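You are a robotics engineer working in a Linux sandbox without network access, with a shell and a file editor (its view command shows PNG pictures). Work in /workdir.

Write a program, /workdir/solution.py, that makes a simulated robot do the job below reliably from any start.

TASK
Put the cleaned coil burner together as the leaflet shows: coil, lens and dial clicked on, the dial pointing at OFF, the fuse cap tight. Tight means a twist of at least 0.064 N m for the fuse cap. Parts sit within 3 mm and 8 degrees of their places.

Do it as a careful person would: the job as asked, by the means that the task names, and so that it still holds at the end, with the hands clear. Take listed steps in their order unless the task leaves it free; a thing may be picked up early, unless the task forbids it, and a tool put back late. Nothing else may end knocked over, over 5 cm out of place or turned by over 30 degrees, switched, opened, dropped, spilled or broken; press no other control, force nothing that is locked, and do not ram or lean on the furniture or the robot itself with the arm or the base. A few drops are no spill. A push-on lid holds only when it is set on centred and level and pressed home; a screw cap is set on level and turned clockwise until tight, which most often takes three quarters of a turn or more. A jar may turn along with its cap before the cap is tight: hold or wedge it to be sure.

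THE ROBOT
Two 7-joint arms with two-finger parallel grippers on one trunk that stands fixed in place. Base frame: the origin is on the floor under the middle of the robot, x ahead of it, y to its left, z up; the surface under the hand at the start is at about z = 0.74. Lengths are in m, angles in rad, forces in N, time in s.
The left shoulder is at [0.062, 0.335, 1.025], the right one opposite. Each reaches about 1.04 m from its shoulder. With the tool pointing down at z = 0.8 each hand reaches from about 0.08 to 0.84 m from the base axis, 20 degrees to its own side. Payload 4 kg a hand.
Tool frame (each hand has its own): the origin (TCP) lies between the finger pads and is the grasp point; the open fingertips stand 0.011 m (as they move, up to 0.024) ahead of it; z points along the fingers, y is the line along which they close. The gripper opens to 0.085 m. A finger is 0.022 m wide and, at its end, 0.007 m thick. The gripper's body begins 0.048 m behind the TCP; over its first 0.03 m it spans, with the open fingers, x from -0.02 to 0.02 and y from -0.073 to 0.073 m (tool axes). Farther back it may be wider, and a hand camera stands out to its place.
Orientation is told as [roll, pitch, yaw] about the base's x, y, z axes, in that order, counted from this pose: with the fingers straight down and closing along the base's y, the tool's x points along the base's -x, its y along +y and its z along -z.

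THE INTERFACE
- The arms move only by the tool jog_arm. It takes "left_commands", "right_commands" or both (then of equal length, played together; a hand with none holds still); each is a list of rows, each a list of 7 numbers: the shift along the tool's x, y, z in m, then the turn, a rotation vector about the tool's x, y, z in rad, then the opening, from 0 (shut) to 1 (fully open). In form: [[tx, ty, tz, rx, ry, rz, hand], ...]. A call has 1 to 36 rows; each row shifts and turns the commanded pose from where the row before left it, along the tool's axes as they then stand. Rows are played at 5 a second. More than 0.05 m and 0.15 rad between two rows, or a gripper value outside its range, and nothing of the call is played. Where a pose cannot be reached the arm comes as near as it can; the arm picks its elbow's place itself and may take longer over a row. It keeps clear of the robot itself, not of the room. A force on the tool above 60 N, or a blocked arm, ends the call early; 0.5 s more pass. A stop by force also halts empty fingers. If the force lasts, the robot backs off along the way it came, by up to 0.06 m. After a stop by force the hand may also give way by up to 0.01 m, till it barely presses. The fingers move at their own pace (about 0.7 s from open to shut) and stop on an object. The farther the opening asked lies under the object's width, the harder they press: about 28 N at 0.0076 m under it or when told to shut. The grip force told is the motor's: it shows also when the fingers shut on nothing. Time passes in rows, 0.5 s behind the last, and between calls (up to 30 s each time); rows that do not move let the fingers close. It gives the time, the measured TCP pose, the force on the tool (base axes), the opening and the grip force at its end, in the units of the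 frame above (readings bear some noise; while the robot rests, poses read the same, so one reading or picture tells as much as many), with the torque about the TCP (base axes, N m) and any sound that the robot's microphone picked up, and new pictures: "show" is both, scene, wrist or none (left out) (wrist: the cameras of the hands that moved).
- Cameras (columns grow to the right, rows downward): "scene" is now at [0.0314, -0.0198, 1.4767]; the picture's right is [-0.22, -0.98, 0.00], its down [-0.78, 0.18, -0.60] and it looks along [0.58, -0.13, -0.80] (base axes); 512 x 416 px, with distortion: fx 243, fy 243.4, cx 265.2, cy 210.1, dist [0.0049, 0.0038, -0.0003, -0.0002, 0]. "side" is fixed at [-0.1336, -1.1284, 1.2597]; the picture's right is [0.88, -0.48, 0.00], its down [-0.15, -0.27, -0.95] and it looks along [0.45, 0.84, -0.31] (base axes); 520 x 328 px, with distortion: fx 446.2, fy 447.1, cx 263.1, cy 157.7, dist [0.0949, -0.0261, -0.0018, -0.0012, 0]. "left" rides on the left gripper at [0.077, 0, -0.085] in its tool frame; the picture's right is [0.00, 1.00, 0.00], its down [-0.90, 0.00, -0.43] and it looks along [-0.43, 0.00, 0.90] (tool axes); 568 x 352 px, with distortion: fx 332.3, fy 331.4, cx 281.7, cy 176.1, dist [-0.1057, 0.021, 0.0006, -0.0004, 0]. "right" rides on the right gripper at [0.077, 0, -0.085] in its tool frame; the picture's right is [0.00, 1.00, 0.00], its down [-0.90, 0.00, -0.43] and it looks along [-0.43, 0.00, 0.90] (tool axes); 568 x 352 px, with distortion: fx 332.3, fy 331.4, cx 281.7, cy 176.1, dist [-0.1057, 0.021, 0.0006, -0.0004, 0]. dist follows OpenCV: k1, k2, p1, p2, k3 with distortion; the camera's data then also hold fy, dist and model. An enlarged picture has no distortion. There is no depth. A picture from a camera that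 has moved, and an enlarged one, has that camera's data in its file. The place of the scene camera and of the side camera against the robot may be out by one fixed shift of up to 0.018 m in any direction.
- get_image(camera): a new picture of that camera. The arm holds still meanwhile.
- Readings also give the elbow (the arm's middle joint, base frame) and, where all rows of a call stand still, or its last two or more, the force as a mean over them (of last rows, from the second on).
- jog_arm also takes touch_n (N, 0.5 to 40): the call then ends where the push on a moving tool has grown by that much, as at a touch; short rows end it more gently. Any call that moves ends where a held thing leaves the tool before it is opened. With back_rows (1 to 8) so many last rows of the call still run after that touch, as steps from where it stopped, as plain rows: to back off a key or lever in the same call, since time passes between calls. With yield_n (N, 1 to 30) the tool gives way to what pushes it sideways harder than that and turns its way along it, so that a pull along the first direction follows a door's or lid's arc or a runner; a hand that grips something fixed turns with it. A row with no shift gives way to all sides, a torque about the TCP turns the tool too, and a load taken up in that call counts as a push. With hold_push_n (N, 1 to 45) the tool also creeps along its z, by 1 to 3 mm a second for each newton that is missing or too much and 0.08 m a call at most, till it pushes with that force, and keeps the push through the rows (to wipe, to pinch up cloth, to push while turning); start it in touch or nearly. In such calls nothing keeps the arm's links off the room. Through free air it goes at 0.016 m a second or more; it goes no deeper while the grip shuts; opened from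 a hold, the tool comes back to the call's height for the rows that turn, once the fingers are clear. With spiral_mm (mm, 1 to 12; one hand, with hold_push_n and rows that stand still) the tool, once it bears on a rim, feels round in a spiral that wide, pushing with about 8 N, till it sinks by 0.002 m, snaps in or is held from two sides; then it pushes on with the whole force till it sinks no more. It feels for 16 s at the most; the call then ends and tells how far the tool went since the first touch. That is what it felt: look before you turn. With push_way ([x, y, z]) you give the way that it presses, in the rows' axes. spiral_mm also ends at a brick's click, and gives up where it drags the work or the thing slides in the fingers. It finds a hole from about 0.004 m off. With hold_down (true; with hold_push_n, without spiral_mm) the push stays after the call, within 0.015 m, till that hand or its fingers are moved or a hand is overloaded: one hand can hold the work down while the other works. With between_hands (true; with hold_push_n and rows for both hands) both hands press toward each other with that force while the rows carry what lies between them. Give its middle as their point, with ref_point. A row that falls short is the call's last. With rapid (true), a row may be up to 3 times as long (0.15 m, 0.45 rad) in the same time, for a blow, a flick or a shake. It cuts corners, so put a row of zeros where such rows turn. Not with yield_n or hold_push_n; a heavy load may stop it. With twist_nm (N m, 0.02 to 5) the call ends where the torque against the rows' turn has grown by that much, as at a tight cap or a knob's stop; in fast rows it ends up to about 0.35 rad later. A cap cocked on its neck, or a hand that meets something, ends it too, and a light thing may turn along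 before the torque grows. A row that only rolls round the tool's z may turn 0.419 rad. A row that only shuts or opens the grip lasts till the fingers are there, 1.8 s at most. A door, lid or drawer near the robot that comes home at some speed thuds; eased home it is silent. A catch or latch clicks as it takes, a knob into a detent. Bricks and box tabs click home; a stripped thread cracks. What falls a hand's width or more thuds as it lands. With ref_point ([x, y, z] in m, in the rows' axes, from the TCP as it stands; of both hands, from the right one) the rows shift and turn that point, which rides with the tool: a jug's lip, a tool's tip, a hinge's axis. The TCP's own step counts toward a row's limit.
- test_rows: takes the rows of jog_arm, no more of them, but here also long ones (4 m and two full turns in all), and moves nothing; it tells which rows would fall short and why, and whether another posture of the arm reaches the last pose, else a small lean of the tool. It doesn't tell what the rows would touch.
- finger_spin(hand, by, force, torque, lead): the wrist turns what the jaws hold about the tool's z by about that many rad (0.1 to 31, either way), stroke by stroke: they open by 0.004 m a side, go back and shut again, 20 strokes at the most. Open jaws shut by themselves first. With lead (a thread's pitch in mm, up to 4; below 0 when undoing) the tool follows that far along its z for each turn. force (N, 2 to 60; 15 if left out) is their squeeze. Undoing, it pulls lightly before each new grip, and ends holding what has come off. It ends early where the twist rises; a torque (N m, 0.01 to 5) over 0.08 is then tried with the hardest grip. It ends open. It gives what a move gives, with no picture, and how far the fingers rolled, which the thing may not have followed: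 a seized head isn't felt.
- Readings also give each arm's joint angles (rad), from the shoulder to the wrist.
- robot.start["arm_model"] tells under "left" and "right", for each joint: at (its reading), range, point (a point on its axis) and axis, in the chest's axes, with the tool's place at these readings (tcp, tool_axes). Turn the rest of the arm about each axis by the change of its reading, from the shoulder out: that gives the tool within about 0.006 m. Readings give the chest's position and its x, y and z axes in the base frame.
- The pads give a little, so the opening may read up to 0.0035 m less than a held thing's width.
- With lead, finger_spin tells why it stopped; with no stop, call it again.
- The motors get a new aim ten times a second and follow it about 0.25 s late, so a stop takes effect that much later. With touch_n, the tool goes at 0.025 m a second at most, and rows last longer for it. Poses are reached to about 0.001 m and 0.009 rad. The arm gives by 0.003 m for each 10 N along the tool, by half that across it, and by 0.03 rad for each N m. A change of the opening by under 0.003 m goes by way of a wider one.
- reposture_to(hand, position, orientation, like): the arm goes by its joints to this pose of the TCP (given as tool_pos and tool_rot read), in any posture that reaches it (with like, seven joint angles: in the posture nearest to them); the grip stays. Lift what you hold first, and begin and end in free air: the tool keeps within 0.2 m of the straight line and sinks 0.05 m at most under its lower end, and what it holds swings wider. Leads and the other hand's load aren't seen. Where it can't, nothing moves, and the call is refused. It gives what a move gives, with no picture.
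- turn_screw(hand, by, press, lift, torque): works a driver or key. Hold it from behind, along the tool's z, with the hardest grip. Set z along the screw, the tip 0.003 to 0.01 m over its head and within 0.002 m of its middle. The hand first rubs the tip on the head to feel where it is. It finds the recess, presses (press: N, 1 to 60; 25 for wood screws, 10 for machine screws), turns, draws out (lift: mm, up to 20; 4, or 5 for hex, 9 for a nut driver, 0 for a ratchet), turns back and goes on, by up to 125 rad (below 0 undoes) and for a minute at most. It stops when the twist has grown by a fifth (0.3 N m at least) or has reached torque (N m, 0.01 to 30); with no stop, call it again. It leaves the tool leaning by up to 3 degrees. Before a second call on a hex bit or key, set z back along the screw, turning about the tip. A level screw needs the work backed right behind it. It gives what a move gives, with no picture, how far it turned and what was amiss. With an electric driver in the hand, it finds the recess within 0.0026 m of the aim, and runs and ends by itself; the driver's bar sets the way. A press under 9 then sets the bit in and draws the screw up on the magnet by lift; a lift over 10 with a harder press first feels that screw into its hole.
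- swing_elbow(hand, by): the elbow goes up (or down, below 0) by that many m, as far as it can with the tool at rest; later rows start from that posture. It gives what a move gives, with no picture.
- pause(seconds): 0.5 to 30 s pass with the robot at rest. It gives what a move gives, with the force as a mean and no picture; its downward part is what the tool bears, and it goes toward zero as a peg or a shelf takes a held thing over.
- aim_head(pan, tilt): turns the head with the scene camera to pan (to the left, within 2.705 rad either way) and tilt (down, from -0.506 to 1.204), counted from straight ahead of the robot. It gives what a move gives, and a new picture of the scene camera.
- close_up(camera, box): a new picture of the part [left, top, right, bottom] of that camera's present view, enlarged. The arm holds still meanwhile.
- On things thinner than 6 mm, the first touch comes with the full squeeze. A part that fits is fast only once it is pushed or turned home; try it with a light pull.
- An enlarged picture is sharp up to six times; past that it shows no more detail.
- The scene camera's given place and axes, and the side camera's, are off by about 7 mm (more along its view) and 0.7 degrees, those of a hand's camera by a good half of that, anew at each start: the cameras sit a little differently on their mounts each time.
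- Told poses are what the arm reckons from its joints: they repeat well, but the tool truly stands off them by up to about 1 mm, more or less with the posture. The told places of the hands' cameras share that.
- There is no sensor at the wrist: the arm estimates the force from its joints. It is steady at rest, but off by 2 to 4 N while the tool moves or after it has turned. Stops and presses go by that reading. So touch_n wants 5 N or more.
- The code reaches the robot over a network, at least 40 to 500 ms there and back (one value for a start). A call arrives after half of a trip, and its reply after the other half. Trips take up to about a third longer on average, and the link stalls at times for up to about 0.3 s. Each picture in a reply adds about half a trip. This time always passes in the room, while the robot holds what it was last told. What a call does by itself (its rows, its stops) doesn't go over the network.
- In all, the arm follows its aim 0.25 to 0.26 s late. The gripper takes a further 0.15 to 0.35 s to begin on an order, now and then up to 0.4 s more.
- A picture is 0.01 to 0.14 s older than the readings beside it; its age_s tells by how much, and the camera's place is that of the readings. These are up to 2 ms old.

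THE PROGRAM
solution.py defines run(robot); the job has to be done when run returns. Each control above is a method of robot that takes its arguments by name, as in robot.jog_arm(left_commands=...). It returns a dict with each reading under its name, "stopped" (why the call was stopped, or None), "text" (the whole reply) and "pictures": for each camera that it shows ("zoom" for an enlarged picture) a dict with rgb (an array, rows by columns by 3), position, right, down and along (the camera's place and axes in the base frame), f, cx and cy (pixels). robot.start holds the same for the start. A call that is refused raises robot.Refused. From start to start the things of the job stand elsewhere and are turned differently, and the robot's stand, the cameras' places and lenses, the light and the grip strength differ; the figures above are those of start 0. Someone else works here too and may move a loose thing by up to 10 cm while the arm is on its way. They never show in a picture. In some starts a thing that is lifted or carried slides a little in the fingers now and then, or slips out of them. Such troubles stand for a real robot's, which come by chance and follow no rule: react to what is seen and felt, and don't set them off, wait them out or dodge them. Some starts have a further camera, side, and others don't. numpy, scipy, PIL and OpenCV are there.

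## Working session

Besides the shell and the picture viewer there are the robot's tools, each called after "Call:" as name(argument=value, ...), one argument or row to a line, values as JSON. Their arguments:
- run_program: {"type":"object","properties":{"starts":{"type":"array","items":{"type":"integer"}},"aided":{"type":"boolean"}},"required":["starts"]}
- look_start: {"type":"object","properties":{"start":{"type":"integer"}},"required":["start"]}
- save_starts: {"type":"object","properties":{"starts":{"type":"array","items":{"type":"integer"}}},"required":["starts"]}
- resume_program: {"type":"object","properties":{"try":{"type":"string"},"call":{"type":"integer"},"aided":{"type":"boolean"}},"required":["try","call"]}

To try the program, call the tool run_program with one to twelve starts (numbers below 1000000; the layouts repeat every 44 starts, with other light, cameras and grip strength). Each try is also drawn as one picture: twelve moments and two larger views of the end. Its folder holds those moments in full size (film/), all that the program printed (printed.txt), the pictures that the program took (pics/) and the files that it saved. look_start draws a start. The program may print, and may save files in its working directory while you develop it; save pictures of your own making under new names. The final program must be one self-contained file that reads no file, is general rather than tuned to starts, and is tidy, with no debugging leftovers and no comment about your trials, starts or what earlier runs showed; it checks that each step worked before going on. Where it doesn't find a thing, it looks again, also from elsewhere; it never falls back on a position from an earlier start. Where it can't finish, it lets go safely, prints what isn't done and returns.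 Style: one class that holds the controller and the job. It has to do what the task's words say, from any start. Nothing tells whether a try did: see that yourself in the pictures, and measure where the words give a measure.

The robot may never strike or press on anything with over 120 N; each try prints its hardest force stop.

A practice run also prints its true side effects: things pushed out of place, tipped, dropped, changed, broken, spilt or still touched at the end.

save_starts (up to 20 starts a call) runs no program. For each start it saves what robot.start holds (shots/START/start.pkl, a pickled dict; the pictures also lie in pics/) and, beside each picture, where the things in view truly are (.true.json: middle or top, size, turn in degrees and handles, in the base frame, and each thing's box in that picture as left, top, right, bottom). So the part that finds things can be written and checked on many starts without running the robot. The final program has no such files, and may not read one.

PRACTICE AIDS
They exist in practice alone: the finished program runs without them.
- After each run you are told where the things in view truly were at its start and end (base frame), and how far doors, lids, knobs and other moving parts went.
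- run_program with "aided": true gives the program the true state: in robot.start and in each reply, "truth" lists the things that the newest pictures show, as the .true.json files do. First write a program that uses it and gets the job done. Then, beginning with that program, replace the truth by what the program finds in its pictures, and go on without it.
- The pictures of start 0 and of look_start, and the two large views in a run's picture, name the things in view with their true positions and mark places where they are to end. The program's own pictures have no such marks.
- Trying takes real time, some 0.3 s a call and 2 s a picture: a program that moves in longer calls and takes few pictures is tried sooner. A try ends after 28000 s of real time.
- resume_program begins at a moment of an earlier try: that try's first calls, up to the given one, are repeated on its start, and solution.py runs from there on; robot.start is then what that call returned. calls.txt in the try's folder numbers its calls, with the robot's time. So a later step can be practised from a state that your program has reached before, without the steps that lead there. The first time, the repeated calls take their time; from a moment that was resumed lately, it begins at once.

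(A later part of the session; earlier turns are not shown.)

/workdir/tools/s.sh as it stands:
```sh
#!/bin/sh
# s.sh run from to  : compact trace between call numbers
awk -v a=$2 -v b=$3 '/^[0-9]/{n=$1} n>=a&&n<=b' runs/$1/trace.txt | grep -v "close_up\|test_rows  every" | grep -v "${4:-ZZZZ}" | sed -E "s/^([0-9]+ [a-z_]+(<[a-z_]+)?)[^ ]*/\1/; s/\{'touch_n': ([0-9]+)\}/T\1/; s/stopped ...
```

```bash
cd /workdir && W=220 tools/s.sh 019_start13 104 134 CAND
```

```text
  SITS 104 trim ring False 0.98 [3.1 4.1 3.4 h-0.0 t2.6] seat err(-3.6 -4.6 -3.6 t3)
105 look_at<inspect t162.2 l [497.8,-58.4,1004.3] [-0.002,0.0,2.565] F [1.4,0.8,1.2] o 0.085 0.2  
  REC 107 trim ring [479.9 -39.5 804.0 h0.0 t0.0] 0.83 err(-0.1 -0.5 0.5 t3) 0.2s
  PLAN trim ring left cost 0.18 seat True yaw 2.36 tilt 0.00 yaw 1.58 tilt 0.00 3.7s
109 hover<pick t167.5 l [432.0,-86.3,850.2] [0.003,-0.005,2.356] F [1.4,1.1,1.5] o 0.0238 0.1  
110 advance<hover t168.4 l [433.0,-86.5,849.4] [0.003,-0.005,2.356] F [-0.9,-0.4,-1.4] o 0.0238 0.0 T11 
111 sight_part<pick t169.2 l [433.0,-86.5,849.5] [0.003,-0.005,2.356] F [-0.6,0.1,-1.0] o 0.0238 0.0  
  HOVER 112 trim ring t3 0.85 err(-0.0 -0.1 0.1 t3) 0.0s
113 advance<pick t171.1 l [433.0,-86.8,832.0] [0.003,-0.005,2.356] F [0.7,-0.4,0.0] o 0.0238 0.0 T11 
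114 set_jaw<pick t172.2 l [433.0,-86.8,831.9] [0.005,-0.005,2.356] F [0.2,-0.3,-0.3] o 0.0125 39.9  
   T trim ring [0.476,-0.043,0.836] -157.0 2 [0.828,0.845]
115 carry_to<lower_on t174.6 l [409.7,-44.7,858.0] [-0.002,-0.009,1.58] F [-1.3,-0.1,-1.4] o 0.0125 40.1  
  GRIP 116 trim ring 0.67/0.82 [-0.3,0.1,-2.7,0.7,-25.0,0.3] err(0.7 -0.4 2.5 t2)
   T trim ring [0.475,-0.043,0.817] -157.0 2 [0.809,0.825]
117 advance<carry_to t176.7 l [408.7,-44.7,838.6] [-0.002,-0.009,1.581] F [0.1,-1.0,0.4] o 0.0125 39.3 T11 
   T trim ring [0.477,-0.043,0.817] -157.0 3 [0.806,0.827]
118 lower_on<try_to_fit t178.1 l [410.2,-43.7,839.2] [0.01,0.023,1.58] F [0.7,0.7,-2.5] o 0.0125 40.0  
  BURN 119 0.98 err(-0.2 -1.0 0.2 t0 h-0)
  GRIP 120 trim ring 0.81/0.81 [0.0,0.1,-0.1,-0.3,0.5,-0.2] err(-0.0 -0.0 2.1 t3)
121 align<lower_on t180.0 l [409.9,-44.9,838.4] [0.002,0.023,1.58] F [-0.7,0.4,-1.6] o 0.0125 39.4  
   T trim ring [0.477,-0.044,0.809] -157.0 2 [0.799,0.818]
122 advance<lower_on t182.3 l [409.9,-44.5,830.3] [0.002,0.023,1.58] F [0.3,-1.7,1.9] o 0.0125 40.3 T11 ["r9 TOUCH"]
123 advance<lower_on t183.8 l [409.8,-44.5,830.3] [0.002,0.023,1.58] F [0.4,0.7,0.6] o 0.0125 39.7 T11 ["r5 TOUCH"]
   T trim ring [0.477,-0.044,0.817] -157.0 2 [0.808,0.826]
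124 lower_on<try_to_fit t185.2 l [410.2,-45.2,838.6] [0.004,0.014,1.58] F [0.2,1.6,-2.5] o 0.0125 40.0  
  BURN 125 0.97 err(-0.4 -1.1 0.0 t0 h-0)
  GRIP 126 trim ring 0.82/0.84 [-0.0,0.0,-0.4,0.4,-4.4,0.2] err(-0.3 -0.3 1.9 t2)
127 align<lower_on t186.9 l [410.2,-45.2,838.6] [0.005,0.023,1.579] F [0.4,1.5,-1.5] o 0.0125 40.1  
128 align<lower_on t188.1 l [409.0,-43.8,838.3] [0.005,0.023,1.579] F [-0.5,1.6,-2.6] o 0.0125 39.9  
129 align<lower_on t189.3 l [409.9,-44.9,837.8] [0.005,0.023,1.579] F [-1.2,2.2,-2.1] o 0.0125 40.0  
   T trim ring [0.477,-0.044,0.809] -157.0 3 [0.799,0.819]
130 advance<lower_on t191.4 l [409.9,-44.6,830.6] [0.007,0.03,1.58] F [0.4,-0.4,1.7] o 0.0125 39.8 T11 ["r8 TOUCH"]
131 advance<lower_on t193.0 l [409.8,-44.6,830.5] [0.005,0.028,1.581] F [0.7,0.2,0.7] o 0.0125 39.8 T11 ["r5 TOUCH"]
   T trim ring [0.464,-0.04,0.81] -155.0 4 [0.798,0.822]
132 lower_on<try_to_fit t210.1 l [396.8,-43.8,825.5] [-0.03,0.024,1.623] F [7.3,-4.9,6.8] o 0.0125 39.9 {'hold_push_n': 12,'spiral_mm': 4,'push_way': [-0.027996341476750394,-0.004998019302908819,0.9995955305357088]} ['th
  LOWERED trim ring [11.8 3.8 52.6 h92.5 t2.0] snap False
133 set_jaw<release t211.7 l [398.6,-43.8,825.9] [-0.033,0.025,1.623] F [4.4,0.7,-0.1] o 0.0203 0.1  
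134 release<try_to_fit t213.1 l [392.8,-40.1,894.1] [-0.024,0.017,1.615] F [1.3,-0.6,-1.6] o 0.0203 0.0  
```

```bash
cd /workdir && cat src/b_parts.py; sed -n '/^def pose_in_grip/,/^def [a-z_]*(/p' src/c_vision.py src/c_zarm.py
```

```text
# ------------------------------------------------------ the things' shapes
#
# Each thing's origin lies in its underside, and its axes are the burner's when
# it is in place: x from the controls to the back, y to the left.

def lettering():
    """Straight strokes and round letters of LO, HI, OFF, HOT and FUSE."""
    strokes = [(-78.2, -71.6, -21.95, -20.4), (-78.2, -71.6, -26.15, -24.6), (-78.2, -71.6, -28.8, -27.2),
               (-78.25, -71.7, 29.3, 30.85), (-78.25, -77.1, 25.9, 30.85), (-99.55, -94.4, 0.2, 1.4),
               (-99.55, -94.4, -4.3, -3.1), (-95.4, -94.4, -2.4, 1.4), (-95.4, -94.4, -7.0, -3.1),
               (-96.55, -91.75, 59.95, 61.15), (-96.55, -91.75, 56.95, 58.1), (-92.7, -91.75, 47.0, 51.15),
               (-96.05, -92.05, -47.75, -46.75), (-92.8, -92.05, -49.7, -46.75),
               (-96.05, -92.05, -58.75, -57.85), (-92.75, -92.05, -60.9, -57.85), (-96.1, -95.35, -61.0, -57.85)]
    rounds = [(-75.0, 22.1, 3.4), (-97.0, 4.7, 2.65), (-94.15, 53.85, 2.45)]
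    return np.vstack([rectangle(*stroke, 50.25, BRIGHT) for stroke in strokes]
                     + [circle(r, (x, y, 50.25), BRIGHT) for x, y, r in rounds])


def housing():
    top = block(-104, 104, -80, 80, 40, 50.2, DARK, 4.9, pitch=5)
    return top[top[:, 5] == 0]


def spiral():
    turns = np.linspace(0.06, 1.98, 110)
    path = bearing(2 * np.pi * turns - np.pi / 2) * (33.85 + 9 * turns)[:, None] + 14.4 * Z
    return tube(path, 3.35, DARK)


def disc(radius, z, at=(0, 0), inner=0):
    """Points that cover a level disc or band."""
    radii = np.linspace(inner, radius, int((radius - inner) / 4) + 2)
    return np.vstack([r * bearing(around(int(1.6 * r) + 1)) + [*at, z] for r in radii]) * MM


def sheet(x0, x1, y0, y1, z):
    """Points that cover a level rectangle."""
    xs, ys = (np.linspace(a, b, int((b - a) / 4) + 2) for a, b in ((x0, x1), (y0, y1)))
    return np.array([(x, y, z) for x in xs for y in ys]) * MM


def band(radius, *heights):
    """Points round the side of an upright cylinder."""
    return np.vstack([radius * bearing(around(10)) + z * Z for z in heights]) * MM


def thing(name, model, tint, patch, top, **more):
    """Describes a thing by its edges, its tint, a patch that shows the tint, and its upper side.

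    sketch, fitted: the edges to search by, and those seen in place.
    headings: how many to try in a search. bore: radii within and beyond the hole in its underside.
    mark: points on its red pointer.
    """
    model = np.vstack(model)
    body = np.vstack([top * [1, 1, share] for share in (1, 0.5, 0)])
    middle = (body.min(axis=0) + body.max(axis=0)) / 2
    traits = dict(sketch=model, fitted=model, headings=1, rolls=False, bore=None, mark=None)
    return SimpleNamespace(name=name, model=model, tint=tint, patch=patch, body=body, middle=middle,
                           size=np.linalg.norm(body - middle, axis=1).max(), height=body[:, 2].max(),
                           **{**traits, **more})


def end_over_end(height):
    return shift(Z * height) @ turn(X * np.pi)


WELL, SHAFT, LAMP, HOLDER = (24, 0), (-77, 0), (-77, 54), (-77, -54)
DECK = sheet(-104, 104, -80, 80, 50)
PEDESTAL = circle(17.95, (*WELL, 48.2), BRIGHT)
BULB = circle(5.05, (*LAMP, 56.95), BRIGHT)
ELEMENT = np.vstack([spiral(), rectangle(-9.8, 9.8, -14.8, 14.8, 17, BRIGHT, 1.2)])
HANDLE = block(-19.9, 19.9, -9.9, 9.9, 0, 23.8, ANY, 1.6, pitch=1.5)
KNOB = np.vstack([cylinder(16.05, 0, 19.35, ANY, 0.8, 0.7), circle(15.85, 18.8 * Z, BRIGHT)])
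KNOB_FOOT = placed(np.vstack([circle(16, -0.6 * Z), circle(3.25, -1.1 * Z, DARK)]), end_over_end(0))
POINTER = rectangle(-15.45, -1.95, -1.2, 1.2, 19.7, RED, 1)
FUSE_END = np.vstack([cylinder(3.18, 26.6, 31.6, ANY, 0.35), cylinder(2.9, 15, 26.6),
                      circle(2.6, 32 * Z), seam(3.1, 26.2)])

BURNER = thing("burner",
               [housing(), lettering(), PEDESTAL, BULB, circle(3.0, (*SHAFT, 61.9), BRIGHT),
                circle(3.7, (*HOLDER, 66.45), DARK)],
               "grey", sheet(-100, 100, -76, 76, 50)[::37],
               np.vstack([DECK[np.linalg.norm(DECK[:, :2] / MM - WELL, axis=1) > 57], disc(59, 56, WELL, 57),
                          disc(3, 63, SHAFT), disc(5, 59, LAMP), disc(7, 68, HOLDER)]),
               sketch=np.vstack([rectangle(-103, 103, -79, 79, 49, DARK, 6), PEDESTAL, BULB]), headings=60)
BOWL = thing("drip bowl",
             [circle(55.55, 18 * Z), circle(52.4, 18 * Z), circle(25, 19.1 * Z), circle(21, 19.1 * Z)],
             "grey", disc(48, 18, inner=30)[::9], disc(55.5, 19, inner=21))
RING = thing("trim ring", [circle(70.1, 11 * Z), circle(60.9, 11 * Z)],
             "grey", disc(67, 11, inner=64)[::5], disc(73, 11, inner=61))
COIL = thing("heating coil", [uncued(ELEMENT)], "grey", np.vstack([spiral()[:110:4, :3], sheet(-6, 6, -8, 11, 17)]),
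             np.vstack([disc(55, 18, inner=31), sheet(-10, 10, -15, 15, 17)]), headings=24, sketch=ELEMENT)
TRAY = thing("crumb tray",
             [rectangle(-34.65, 34.65, 10.2, 123.4, 8.2), rectangle(-32.55, 32.55, 12.55, 121.6, 8.2, pitch=6), HANDLE],
             "grey", sheet(-28, 28, 18, 116, 8)[::11],
             np.vstack([sheet(-35, 35, 10, 124, 9), sheet(-20, 20, -10, 10, 24)]), headings=60, fitted=HANDLE,
             sketch=np.vstack([rectangle(-34, 34, 11, 123, 8, pitch=4), rectangle(-19, 19, -9, 9, 23, DARK, 2.5)]))
DIAL = thing("heat dial", [uncued(KNOB), KNOB_FOOT, POINTER],
             "grey", np.vstack([disc(12, 19, inner=6), band(14, 3, 12)]), disc(16, 19.5),
             sketch=KNOB, rolls=True, mark=sheet(-13, -4, -0.6, 0.6, 19.7))
LENS = thing("lamp lens", [cylinder(8.45, 0, 14.45, RED, 1.9, 0)], "red", band(5, 4, 8, 12),
             disc(8.5, 14.5), rolls=True, bore=(4.3, 6.5))
FUSE = thing("fuse", [FUSE_END, placed(FUSE_END, end_over_end(32 * MM))],
             "pale", band(1.2, 0.5, 8, 12, 16, 20, 24, 31.5), disc(3.2, 32), rolls=True, fitted=FUSE_END,
             sketch=np.vstack([cylinder(3, 3, 17, BRIGHT), cylinder(3, 15, 29, BRIGHT), seam(3, 6)[::3], seam(3, 26)[::3],
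                               cylinder(3.1, 0, 32, ANY, 0.3, 0.3)[::3], circle(2.8, 32 * Z)[::3]]))
STAND = thing("fuse stand", [FUSE_END, circle(11.05, 14 * Z), circle(4.75, 14 * Z, DARK)],
              "grey", band(1.2, 31.5), disc(11, 14))
CAP = thing("fuse cap", [cylinder(11.6, 0, 26.9, COOL, 2.3, 0)], "blue", np.vstack([disc(6, 25), band(10, 1, 9, 17)]),
            disc(11.6, 27), rolls=True, bore=(6.3, 9.2))


def guises(part):
    """What a part may look like: the fuse is found in its stand, or bare."""
    return (STAND, FUSE) if part is FUSE else (part,)


def resting_poses(part, askew):
    """The ways a part may lie with its middle over the origin; askew adds those leaning on an edge."""
    poses = [turn(Z * angle) for angle in around(part.headings)]
    if askew:
        poses += [turn(bearing(way) * lean) @ pose
                  for pose in poses for way in around(8) for lean in ((0.5,) if part.rolls else (0.22, 0.45))]
    if part.rolls:
        poses += [turn(bearing(way / 2) * np.pi / 2) for way in around(16)]
    return [shift(-np.r_[carry(pose, part.middle)[:2], lowest(part, pose)]) @ pose for pose in poses]


def apart(part, pose, other):
    return np.linalg.norm(carry(pose, part.middle) - carry(other, part.middle))


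def lowest(part, pose):
    return carry(pose, part.body)[:, 2].min()


def upright(pose):
    return tilt(pose) < 50 * DEG


def same_way_up(part, pose, other):
    agreement = dot(pose[:3, 2], other[:3, 2])
    return (abs(agreement) if part is FUSE else agreement) > 0.9


# -------------------------------------------------------------- the gripper

FULL_OPENING = 0.085
DOWNWARD = frame(np.diag([-1.0, 1.0, -1.0]))
CAMERA_MOUNT = frame(Rotation.from_matrix([[0.0015, -0.9027, -0.4303], [1, 0.0013, 0.0007],
                                           [0, -0.4303, 0.9027]]).as_matrix(), (0.0768, 0, -0.0845))
HAND_BOXES = np.array([[(-20, -73, -80), (20, 73, -48)], [(-42, -46, -330), (42, 46, -80)],
                       [(45, -25, -120), (103, 25, -70)]]) * MM


def tip_reach(opening):
    """How far the fingertips stand ahead of the TCP; they swing on 57 mm links."""
    return np.sqrt(0.057 ** 2 - (opening / 2 - 0.0059) ** 2) - 0.0327


def finger_model(opening):
    edges = [((11, 6.55, -3.65), (11, 0.5, -3.65), DARK, 0.6), ((6, 0, 0), (-6, 0, 0), DARK, 1),
             ((-11, 0, -6), (-11, 0, -35), DARK, 1.5), ((11, 6.55, -36), (11, 6.55, -6), ANY, 1.5),
             ((11, 1.5, -36), (11, 1.5, -6), ANY, 1.5), ((11, 2, -37.55), (11, 6.5, -37.55), ANY, 0.5),
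             ((7, 10.5, -6.6), (7, 8.3, -6.6), DARK, 0.5), ((7, 13.45, -30), (7, 13.45, -20), DARK, 1)]
    fingers = []
    for side in (1, -1):
        lines = [line(*np.multiply([a, b], [1, side, 1])[::side], unit(X - Z), None, cue, pitch=pitch)
                 for a, b, cue, pitch in edges]
        fingers.append(placed(np.vstack(lines), shift([0, side * (opening / 2 + 0.08 * MM), tip_reach(opening)])))
    return np.vstack(fingers)


def finger_boxes(opening):
    """Pads, their backings and the knuckles, as opposite corners in the tool frame."""
    one = np.array([[(-11, 0, -38), (11, 6.6, 0)], [(-7, 0, -38), (7, 13.5, -6.6)],
                    [(-14, 3, -60), (14, 30, -37)]]) * MM + [0, opening / 2, tip_reach(opening)]
    return np.sort(np.concatenate([one, one * [1, -1, 1]]), axis=1)


def hand_pose(point, yaw, pitch=0.0):
    """The tool over a point; its camera looks along yaw, and more level as pitch falls."""
    return shift(point) @ turn(Z * yaw) @ turn(Y * pitch) @ DOWNWARD


def hand_yaw(pose):
    return np.arctan2(-pose[0, 1], pose[1, 1])


def pose_in_grip(part, width, expected, view):
    """Where a held part is seen, and how well that matches. A slide or pivot is believed only if it fits much better."""
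    pinch = view.tool @ shift(Z * (tip_reach(width) - 6 * MM))
    firm, loose = (np.array([0.5 * MM, 0.3 * MM, z * MM, 0.004, part.sway, 0.02]) for z in (0.7, 8))
    fits = [(0, *fit(part.model, expected, [view], firm, 2 * MM, pinch[:3, :3]))]
    for slide, pivot in product((-3, 0, 3, 6, 9), (0, -1, 1, -2, 2)):
        slipped = pinch @ shift(Z * slide * MM) @ turn(Y * 2.5 * part.sway * pivot) @ inverse(pinch) @ expected
        fits.append((0.1 + 0.06 * abs(pivot), *fit(part.model, slipped, [view], loose, 2 * MM, pinch[:3, :3])))
    _, pose, share = max(fits, key=lambda found: found[2] - found[0])
    return with_true_spin(part, pose, view), share


def crowding(tool, opening, obstacles, floor):
```

```bash
cd /workdir && sed -n '/^def crowding/,$p' src/c_zarm.py
```

```text
def crowding(tool, opening, obstacles, floor):
    """0 where the hand has room, 1 or more where it would touch the obstacle points or the floor."""
    boxes = np.concatenate([finger_boxes(opening), HAND_BOXES])
    local = carry(inverse(tool), obstacles)
    local = local[np.linalg.norm(local[:, :2], axis=1) < 0.12]
    gap = np.maximum(boxes[:, None, 0] - local, local - boxes[:, None, 1]).max(axis=-1).min(initial=1.0)
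    depths = tool[2, 3] + (boxes * tool[2, :3]).min(axis=1).sum(axis=-1) - floor
    return excess(gap, 6 * MM, MM) + excess(depths.min(), 0, -MM) + excess(depths[-2:].min(), 0.035, 0.015)


def likeness(tool, other):
    """1 for two equal poses of the tool, falling towards 0 as they differ."""
    return np.exp(-np.sum((change_between(tool, other) / np.repeat([0.03, 0.2], 3)) ** 2))


def spins(pose, pivot, spot):
    """The pose with its own point pivot over the spot, at every heading."""
    centred = shift(-carry(pose, pivot) * [1, 1, 0]) @ pose
    return [shift(spot * [1, 1, 0]) @ turn(Z * angle) @ centred for angle in around(16)]
```

```bash
cd /workdir && grep -n "^def \|^[A-Z_, ]* = " src/c_zarm.py | head -60; grep -n -B12 -A28 "enough" src/c_zarm.py | sed -n 1,110p | cut -d: -f2- | cut -d- -f2- | head -0; sed -n '/^# -* how/,/^def top_grips/p' src/c_zarm.py
```

```text
3:HANDS = ("left", "right")
4:HANDEDNESS = {"left": -1, "right": 1}
5:UPPER_ARM, FOREARM, WRIST_LENGTH = 0.421, 0.314, 0.31
6:STILL = np.zeros(6)
9:def parking_pose(hand):
13:def wrist_from_shoulder(hand, pose):
17:def arm_bearing(hand, pose):
21:def posture(hand, pose):
32:def excess(value, easy, limit):
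37:def straightened(pose):
41:def level_roll(hand, pose):
46:def strain(hand, pose):
55:def rows_through(hand, poses, roll, step, twist):
79:LEANS = (0, 0.22, -0.22, 0.45, -0.45)
82:def handled(part, seat, entry, enough, width, tips, at=(0, 0), **more):
98:PARTS = (handled(BOWL, (*WELL, 28), 60, 31, 50, 7),
107:TRAY_END = Y * 0.123
108:TRAY_MOUTH = TRAY.seat @ shift([0, -0.124, TRAY.entry - TRAY.seat[2, 3]])
109:LOWEST_LEAN = 1.09
110:JAW_GAP = 0.011
111:CAP_PITCH = 1.25 * MM
112:CAP_TORQUE = 0.12
115:def fingertips(tool, opening):
119:def top_grip(part, yaw, lean=0.0, aside=0.0):
125:def top_grips(part, yaws, leans):
132:def side_grip(part, pose, yaw, pitch, width):
142:def pose_in_grip(part, width, expected, view):
154:def crowding(tool, opening, obstacles, floor):
164:def likeness(tool, other):
169:def spins(pose, pivot, spot):
# ------------------------------------------------- how each part is handled

LEANS = (0, 0.22, -0.22, 0.45, -0.45)


def handled(part, seat, entry, enough, width, tips, at=(0, 0), **more):
    """Adds to a part where it goes and how it is gripped.

    seat: its origin's place on the burner. entry, enough: the heights at which it begins to go
    on, and at which it may be let go. way: the places, counted from the seat, that it passes.
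    width, at, yaws, leans: the grip's opening, place and directions. tips: how far the fingertips
    stay above its underside. sway: how far a picture is believed that shows it askew in the grip.
    """
    is_round = part.headings == 1 and part.mark is None
    vars(part).update(seat=shift(np.multiply(seat, MM)), entry=entry * MM, enough=enough * MM, width=width * MM,
                      tips=tips * MM, at=np.multiply([*at, 0], MM), yaws=(0,), leans=LEANS, clicks=False, sway=0.04,
                      way=np.outer([0, 4, 8], Z) * MM, twins=[turn(Z * angle) for angle in around(16 if is_round else 1)])
    vars(part).update(more)
    return part


PARTS = (handled(BOWL, (*WELL, 28), 60, 31, 50, 7),
         handled(RING, (*WELL, 50), 58, 53.5, 12.5, 4, yaws=(0, np.pi), at=(0, 67)),
         handled(COIL, (*WELL, 48.3), 61, 50, 20, 5, yaws=(np.pi / 2, -np.pi / 2), clicks=True),
         handled(TRAY, (24, -90, 11.2), 13.8, 13.8, 40, 9, yaws=(-np.pi / 2,), at=(0, -3.5), leans=(0, 0.22),
                 way=np.outer(np.arange(0, 108, 4), -Y) * MM),
         handled(DIAL, (*SHAFT, 50.9), 63, 52.5, 32, 5, yaws=around(16), clicks=True),
         handled(LENS, (*LAMP, 50), 59, 51.5, 16.5, 3, clicks=True, sway=0.01),
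         handled(FUSE, (*HOLDER, 50), 68, 62, 6.2, 20, leans=(0,), sway=0.03),
         handled(CAP, (*HOLDER, 59), 82, 65.5, 23, 10, sway=0.01))
TRAY_END = Y * 0.123
TRAY_MOUTH = TRAY.seat @ shift([0, -0.124, TRAY.entry - TRAY.seat[2, 3]])
LOWEST_LEAN = 1.09
JAW_GAP = 0.011
CAP_PITCH = 1.25 * MM
CAP_TORQUE = 0.12


def fingertips(tool, opening):
    return carry(tool, [(side * 11 * MM, 0, tip_reach(opening)) for side in (1, -1)])


def top_grip(part, yaw, lean=0.0, aside=0.0):
    """The tool's pose in the part's own frame for a grip from above."""
    tool = hand_pose(part.at, yaw, lean) @ shift([aside, 0, 6 * MM - tip_reach(part.width)])
    return shift(Z * (part.tips - fingertips(tool, part.width)[:, 2].min())) @ tool


def top_grips(part, yaws, leans):
```

```bash
cd /workdir && sed -n 1,152p src/c_zarm.py
```

```text
# ---------------------------------------------------------------- the arms

HANDS = ("left", "right")
HANDEDNESS = {"left": -1, "right": 1}
UPPER_ARM, FOREARM, WRIST_LENGTH = 0.421, 0.314, 0.31
STILL = np.zeros(6)


def parking_pose(hand):
    return hand_pose([0.36, -0.38 * HANDEDNESS[hand], 1.08], -1.2 * HANDEDNESS[hand])


def wrist_from_shoulder(hand, pose):
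    return pose[:3, 3] - WRIST_LENGTH * pose[:3, 2] - [0.062, -0.335 * HANDEDNESS[hand], 1.025]


def arm_bearing(hand, pose):
    return np.arctan2(*wrist_from_shoulder(hand, pose)[1::-1])


def posture(hand, pose):
    """The arm's stretch, the wrist's bend and the last joint's roll, with the elbow up."""
    wrist, pointing = wrist_from_shoulder(hand, pose), pose[:3, 2]
    stretch, across = np.linalg.norm(wrist), unit(np.cross(Z, wrist))
    dip = np.arccos(np.clip((stretch ** 2 + FOREARM ** 2 - UPPER_ARM ** 2) / (2 * stretch * FOREARM), -1, 1))
    forearm = carry(turn(across * dip), unit(wrist))
    hinge = across if pointing[2] < -0.95 else np.cross(forearm, pointing)
    roll = np.arctan2(dot(hinge, pose[:3, 0]), -dot(hinge, pose[:3, 1]))
    return np.array([stretch, np.arccos(np.clip(dot(forearm, pointing), -1, 1)), roll])


def excess(value, easy, limit):
    """0 while a value is on the easy side, 1 at its limit, and more beyond."""
    return max(0, (value - easy) / (limit - easy)) ** 2


def straightened(pose):
    return hand_pose(pose[:3, 3], hand_yaw(pose))


def level_roll(hand, pose):
    """The last joint's roll once the tool is turned to point straight down."""
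    return wrap(hand_yaw(pose) - arm_bearing(hand, straightened(pose)) - np.pi)


def strain(hand, pose):
    """0 for an easy pose, 1 or more near a limit. Only the right wrist has room to lie low, and not at the back."""
    stretch, bend, roll = posture(hand, pose)
    may_lean = hand == "right" and pose[0, 2] > -0.3 and abs(level_roll(hand, pose)) < 2
    return (excess(stretch, 0.69, 0.722) + excess(stretch, 0.3, 0.255) + excess(bend, 1.7, 2.0)
            + excess(abs(roll), 2.3, 2.9) + excess(wrist_from_shoulder(hand, pose)[0], 0.1, 0.03)
            + excess(HANDEDNESS[hand] * pose[1, 3], 0.05, 0.25) + (0 if may_lean else excess(np.pi - tilt(pose), 0.55, 0.7)))


def rows_through(hand, poses, roll, step, twist):
    """Rows along straight lines through the poses; the hand turns the way its last joint's roll allows."""
    stops, way = poses[:1], poses[:1]
    for start, goal in zip(poses, poses[1:]):
        if abs(wrap(hand_yaw(goal) - hand_yaw(start))) > 0.5:
            stops += [shift(pose[:3, 2] * [-0.12, -0.12, 0]) @ straightened(pose)
                      for pose in (start, goal) if pose[2, 2] > -0.75]
        stops.append(goal)
    roll += wrap(level_roll(hand, poses[0]) - roll)
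    for start, goal in zip(stops, stops[1:]):
        spin = wrap(hand_yaw(goal) - hand_yaw(start))
        roll += spin + wrap(level_roll(hand, goal) - level_roll(hand, start) - spin)
        if abs(roll) > np.pi and abs(spin) > 0.3:
            spin, roll = np.array([spin, roll]) - 2 * np.pi * np.sign(roll)
        lean = change_between(start, turn(-Z * spin) @ goal)[3:]
        travel = goal[:3, 3] - start[:3, 3]
        count = int(max(np.linalg.norm(travel) / step, (abs(spin) + np.linalg.norm(lean)) / twist)) + 1
        way += [frame((turn(Z * spin * t) @ turn(lean * t) @ start)[:3, :3], start[:3, 3] + travel * t)
                for t in np.linspace(0, 1, count + 1)[1:]]
    return [change_between(np.eye(4), inverse(a) @ b) for a, b in zip(way, way[1:])]


# ------------------------------------------------- how each part is handled

LEANS = (0, 0.22, -0.22, 0.45, -0.45)


def handled(part, seat, entry, enough, width, tips, at=(0, 0), **more):
    """Adds to a part where it goes and how it is gripped.

    seat: its origin's place on the burner. entry, enough: the heights at which it begins to go
    on, and at which it may be let go. way: the places, counted from the seat, that it passes.
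    width, at, yaws, leans: the grip's opening, place and directions. tips: how far the fingertips
    stay above its underside. sway: how far a picture is believed that shows it askew in the grip.
    """
    is_round = part.headings == 1 and part.mark is None
    vars(part).update(seat=shift(np.multiply(seat, MM)), entry=entry * MM, enough=enough * MM, width=width * MM,
                      tips=tips * MM, at=np.multiply([*at, 0], MM), yaws=(0,), leans=LEANS, clicks=False, sway=0.04,
                      way=np.outer([0, 4, 8], Z) * MM, twins=[turn(Z * angle) for angle in around(16 if is_round else 1)])
    vars(part).update(more)
    return part


PARTS = (handled(BOWL, (*WELL, 28), 60, 31, 50, 7),
         handled(RING, (*WELL, 50), 58, 53.5, 12.5, 4, yaws=(0, np.pi), at=(0, 67)),
         handled(COIL, (*WELL, 48.3), 61, 50, 20, 5, yaws=(np.pi / 2, -np.pi / 2), clicks=True),
         handled(TRAY, (24, -90, 11.2), 13.8, 13.8, 40, 9, yaws=(-np.pi / 2,), at=(0, -3.5), leans=(0, 0.22),
                 way=np.outer(np.arange(0, 108, 4), -Y) * MM),
         handled(DIAL, (*SHAFT, 50.9), 63, 52.5, 32, 5, yaws=around(16), clicks=True),
         handled(LENS, (*LAMP, 50), 59, 51.5, 16.5, 3, clicks=True, sway=0.01),
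         handled(FUSE, (*HOLDER, 50), 68, 62, 6.2, 20, leans=(0,), sway=0.03),
         handled(CAP, (*HOLDER, 59), 82, 65.5, 23, 10, sway=0.01))
TRAY_END = Y * 0.123
TRAY_MOUTH = TRAY.seat @ shift([0, -0.124, TRAY.entry - TRAY.seat[2, 3]])
LOWEST_LEAN = 1.09
JAW_GAP = 0.011
CAP_PITCH = 1.25 * MM
CAP_TORQUE = 0.12


def fingertips(tool, opening):
    return carry(tool, [(side * 11 * MM, 0, tip_reach(opening)) for side in (1, -1)])


def top_grip(part, yaw, lean=0.0, aside=0.0):
    """The tool's pose in the part's own frame for a grip from above."""
    tool = hand_pose(part.at, yaw, lean) @ shift([aside, 0, 6 * MM - tip_reach(part.width)])
    return shift(Z * (part.tips - fingertips(tool, part.width)[:, 2].min())) @ tool


def top_grips(part, yaws, leans):
    """(cost, grip) for grips from above; leaning or off-centre ones help with reach and room."""
    asides = (0, 3.5 * MM, -3.5 * MM) if part is LENS else (0,)
    return [(abs(lean) + 0.15 * bool(aside), top_grip(part, yaw, lean, aside))
            for yaw in yaws for lean in leans for aside in asides]


def side_grip(part, pose, yaw, pitch, width):
    """A grip on a toppled part: on its ends, or on its sides and clear of what faces along yaw."""
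    tool, ahead = hand_pose(carry(pose, part.middle), yaw, pitch), bearing(yaw)
    body, tips = carry(pose, part.body), fingertips(tool, width)
    spare = np.ptp(body @ ahead) - 22 * MM
    margin = np.clip(spare, 1.5 * MM, 10 * MM) if width == part.width else spare / 2
    forward = (body @ ahead).max() - margin - (tips @ ahead).max()
    return inverse(pose) @ shift(ahead * forward + Z * (body[:, 2].min() + 0.7 * MM - tips[:, 2].min())) @ tool


def pose_in_grip(part, width, expected, view):
    """Where a held part is seen, and how well that matches. A slide or pivot is believed only if it fits much better."""
    pinch = view.tool @ shift(Z * (tip_reach(width) - 6 * MM))
    firm, loose = (np.array([0.5 * MM, 0.3 * MM, z * MM, 0.004, part.sway, 0.02]) for z in (0.7, 8))
    fits = [(0, *fit(part.model, expected, [view], firm, 2 * MM, pinch[:3, :3]))]
    for slide, pivot in product((-3, 0, 3, 6, 9), (0, -1, 1, -2, 2)):
        slipped = pinch @ shift(Z * slide * MM) @ turn(Y * 2.5 * part.sway * pivot) @ inverse(pinch) @ expected
        fits.append((0.1 + 0.06 * abs(pivot), *fit(part.model, slipped, [view], loose, 2 * MM, pinch[:3, :3])))
    _, pose, share = max(fits, key=lambda found: found[2] - found[0])
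    return with_true_spin(part, pose, view), share
```

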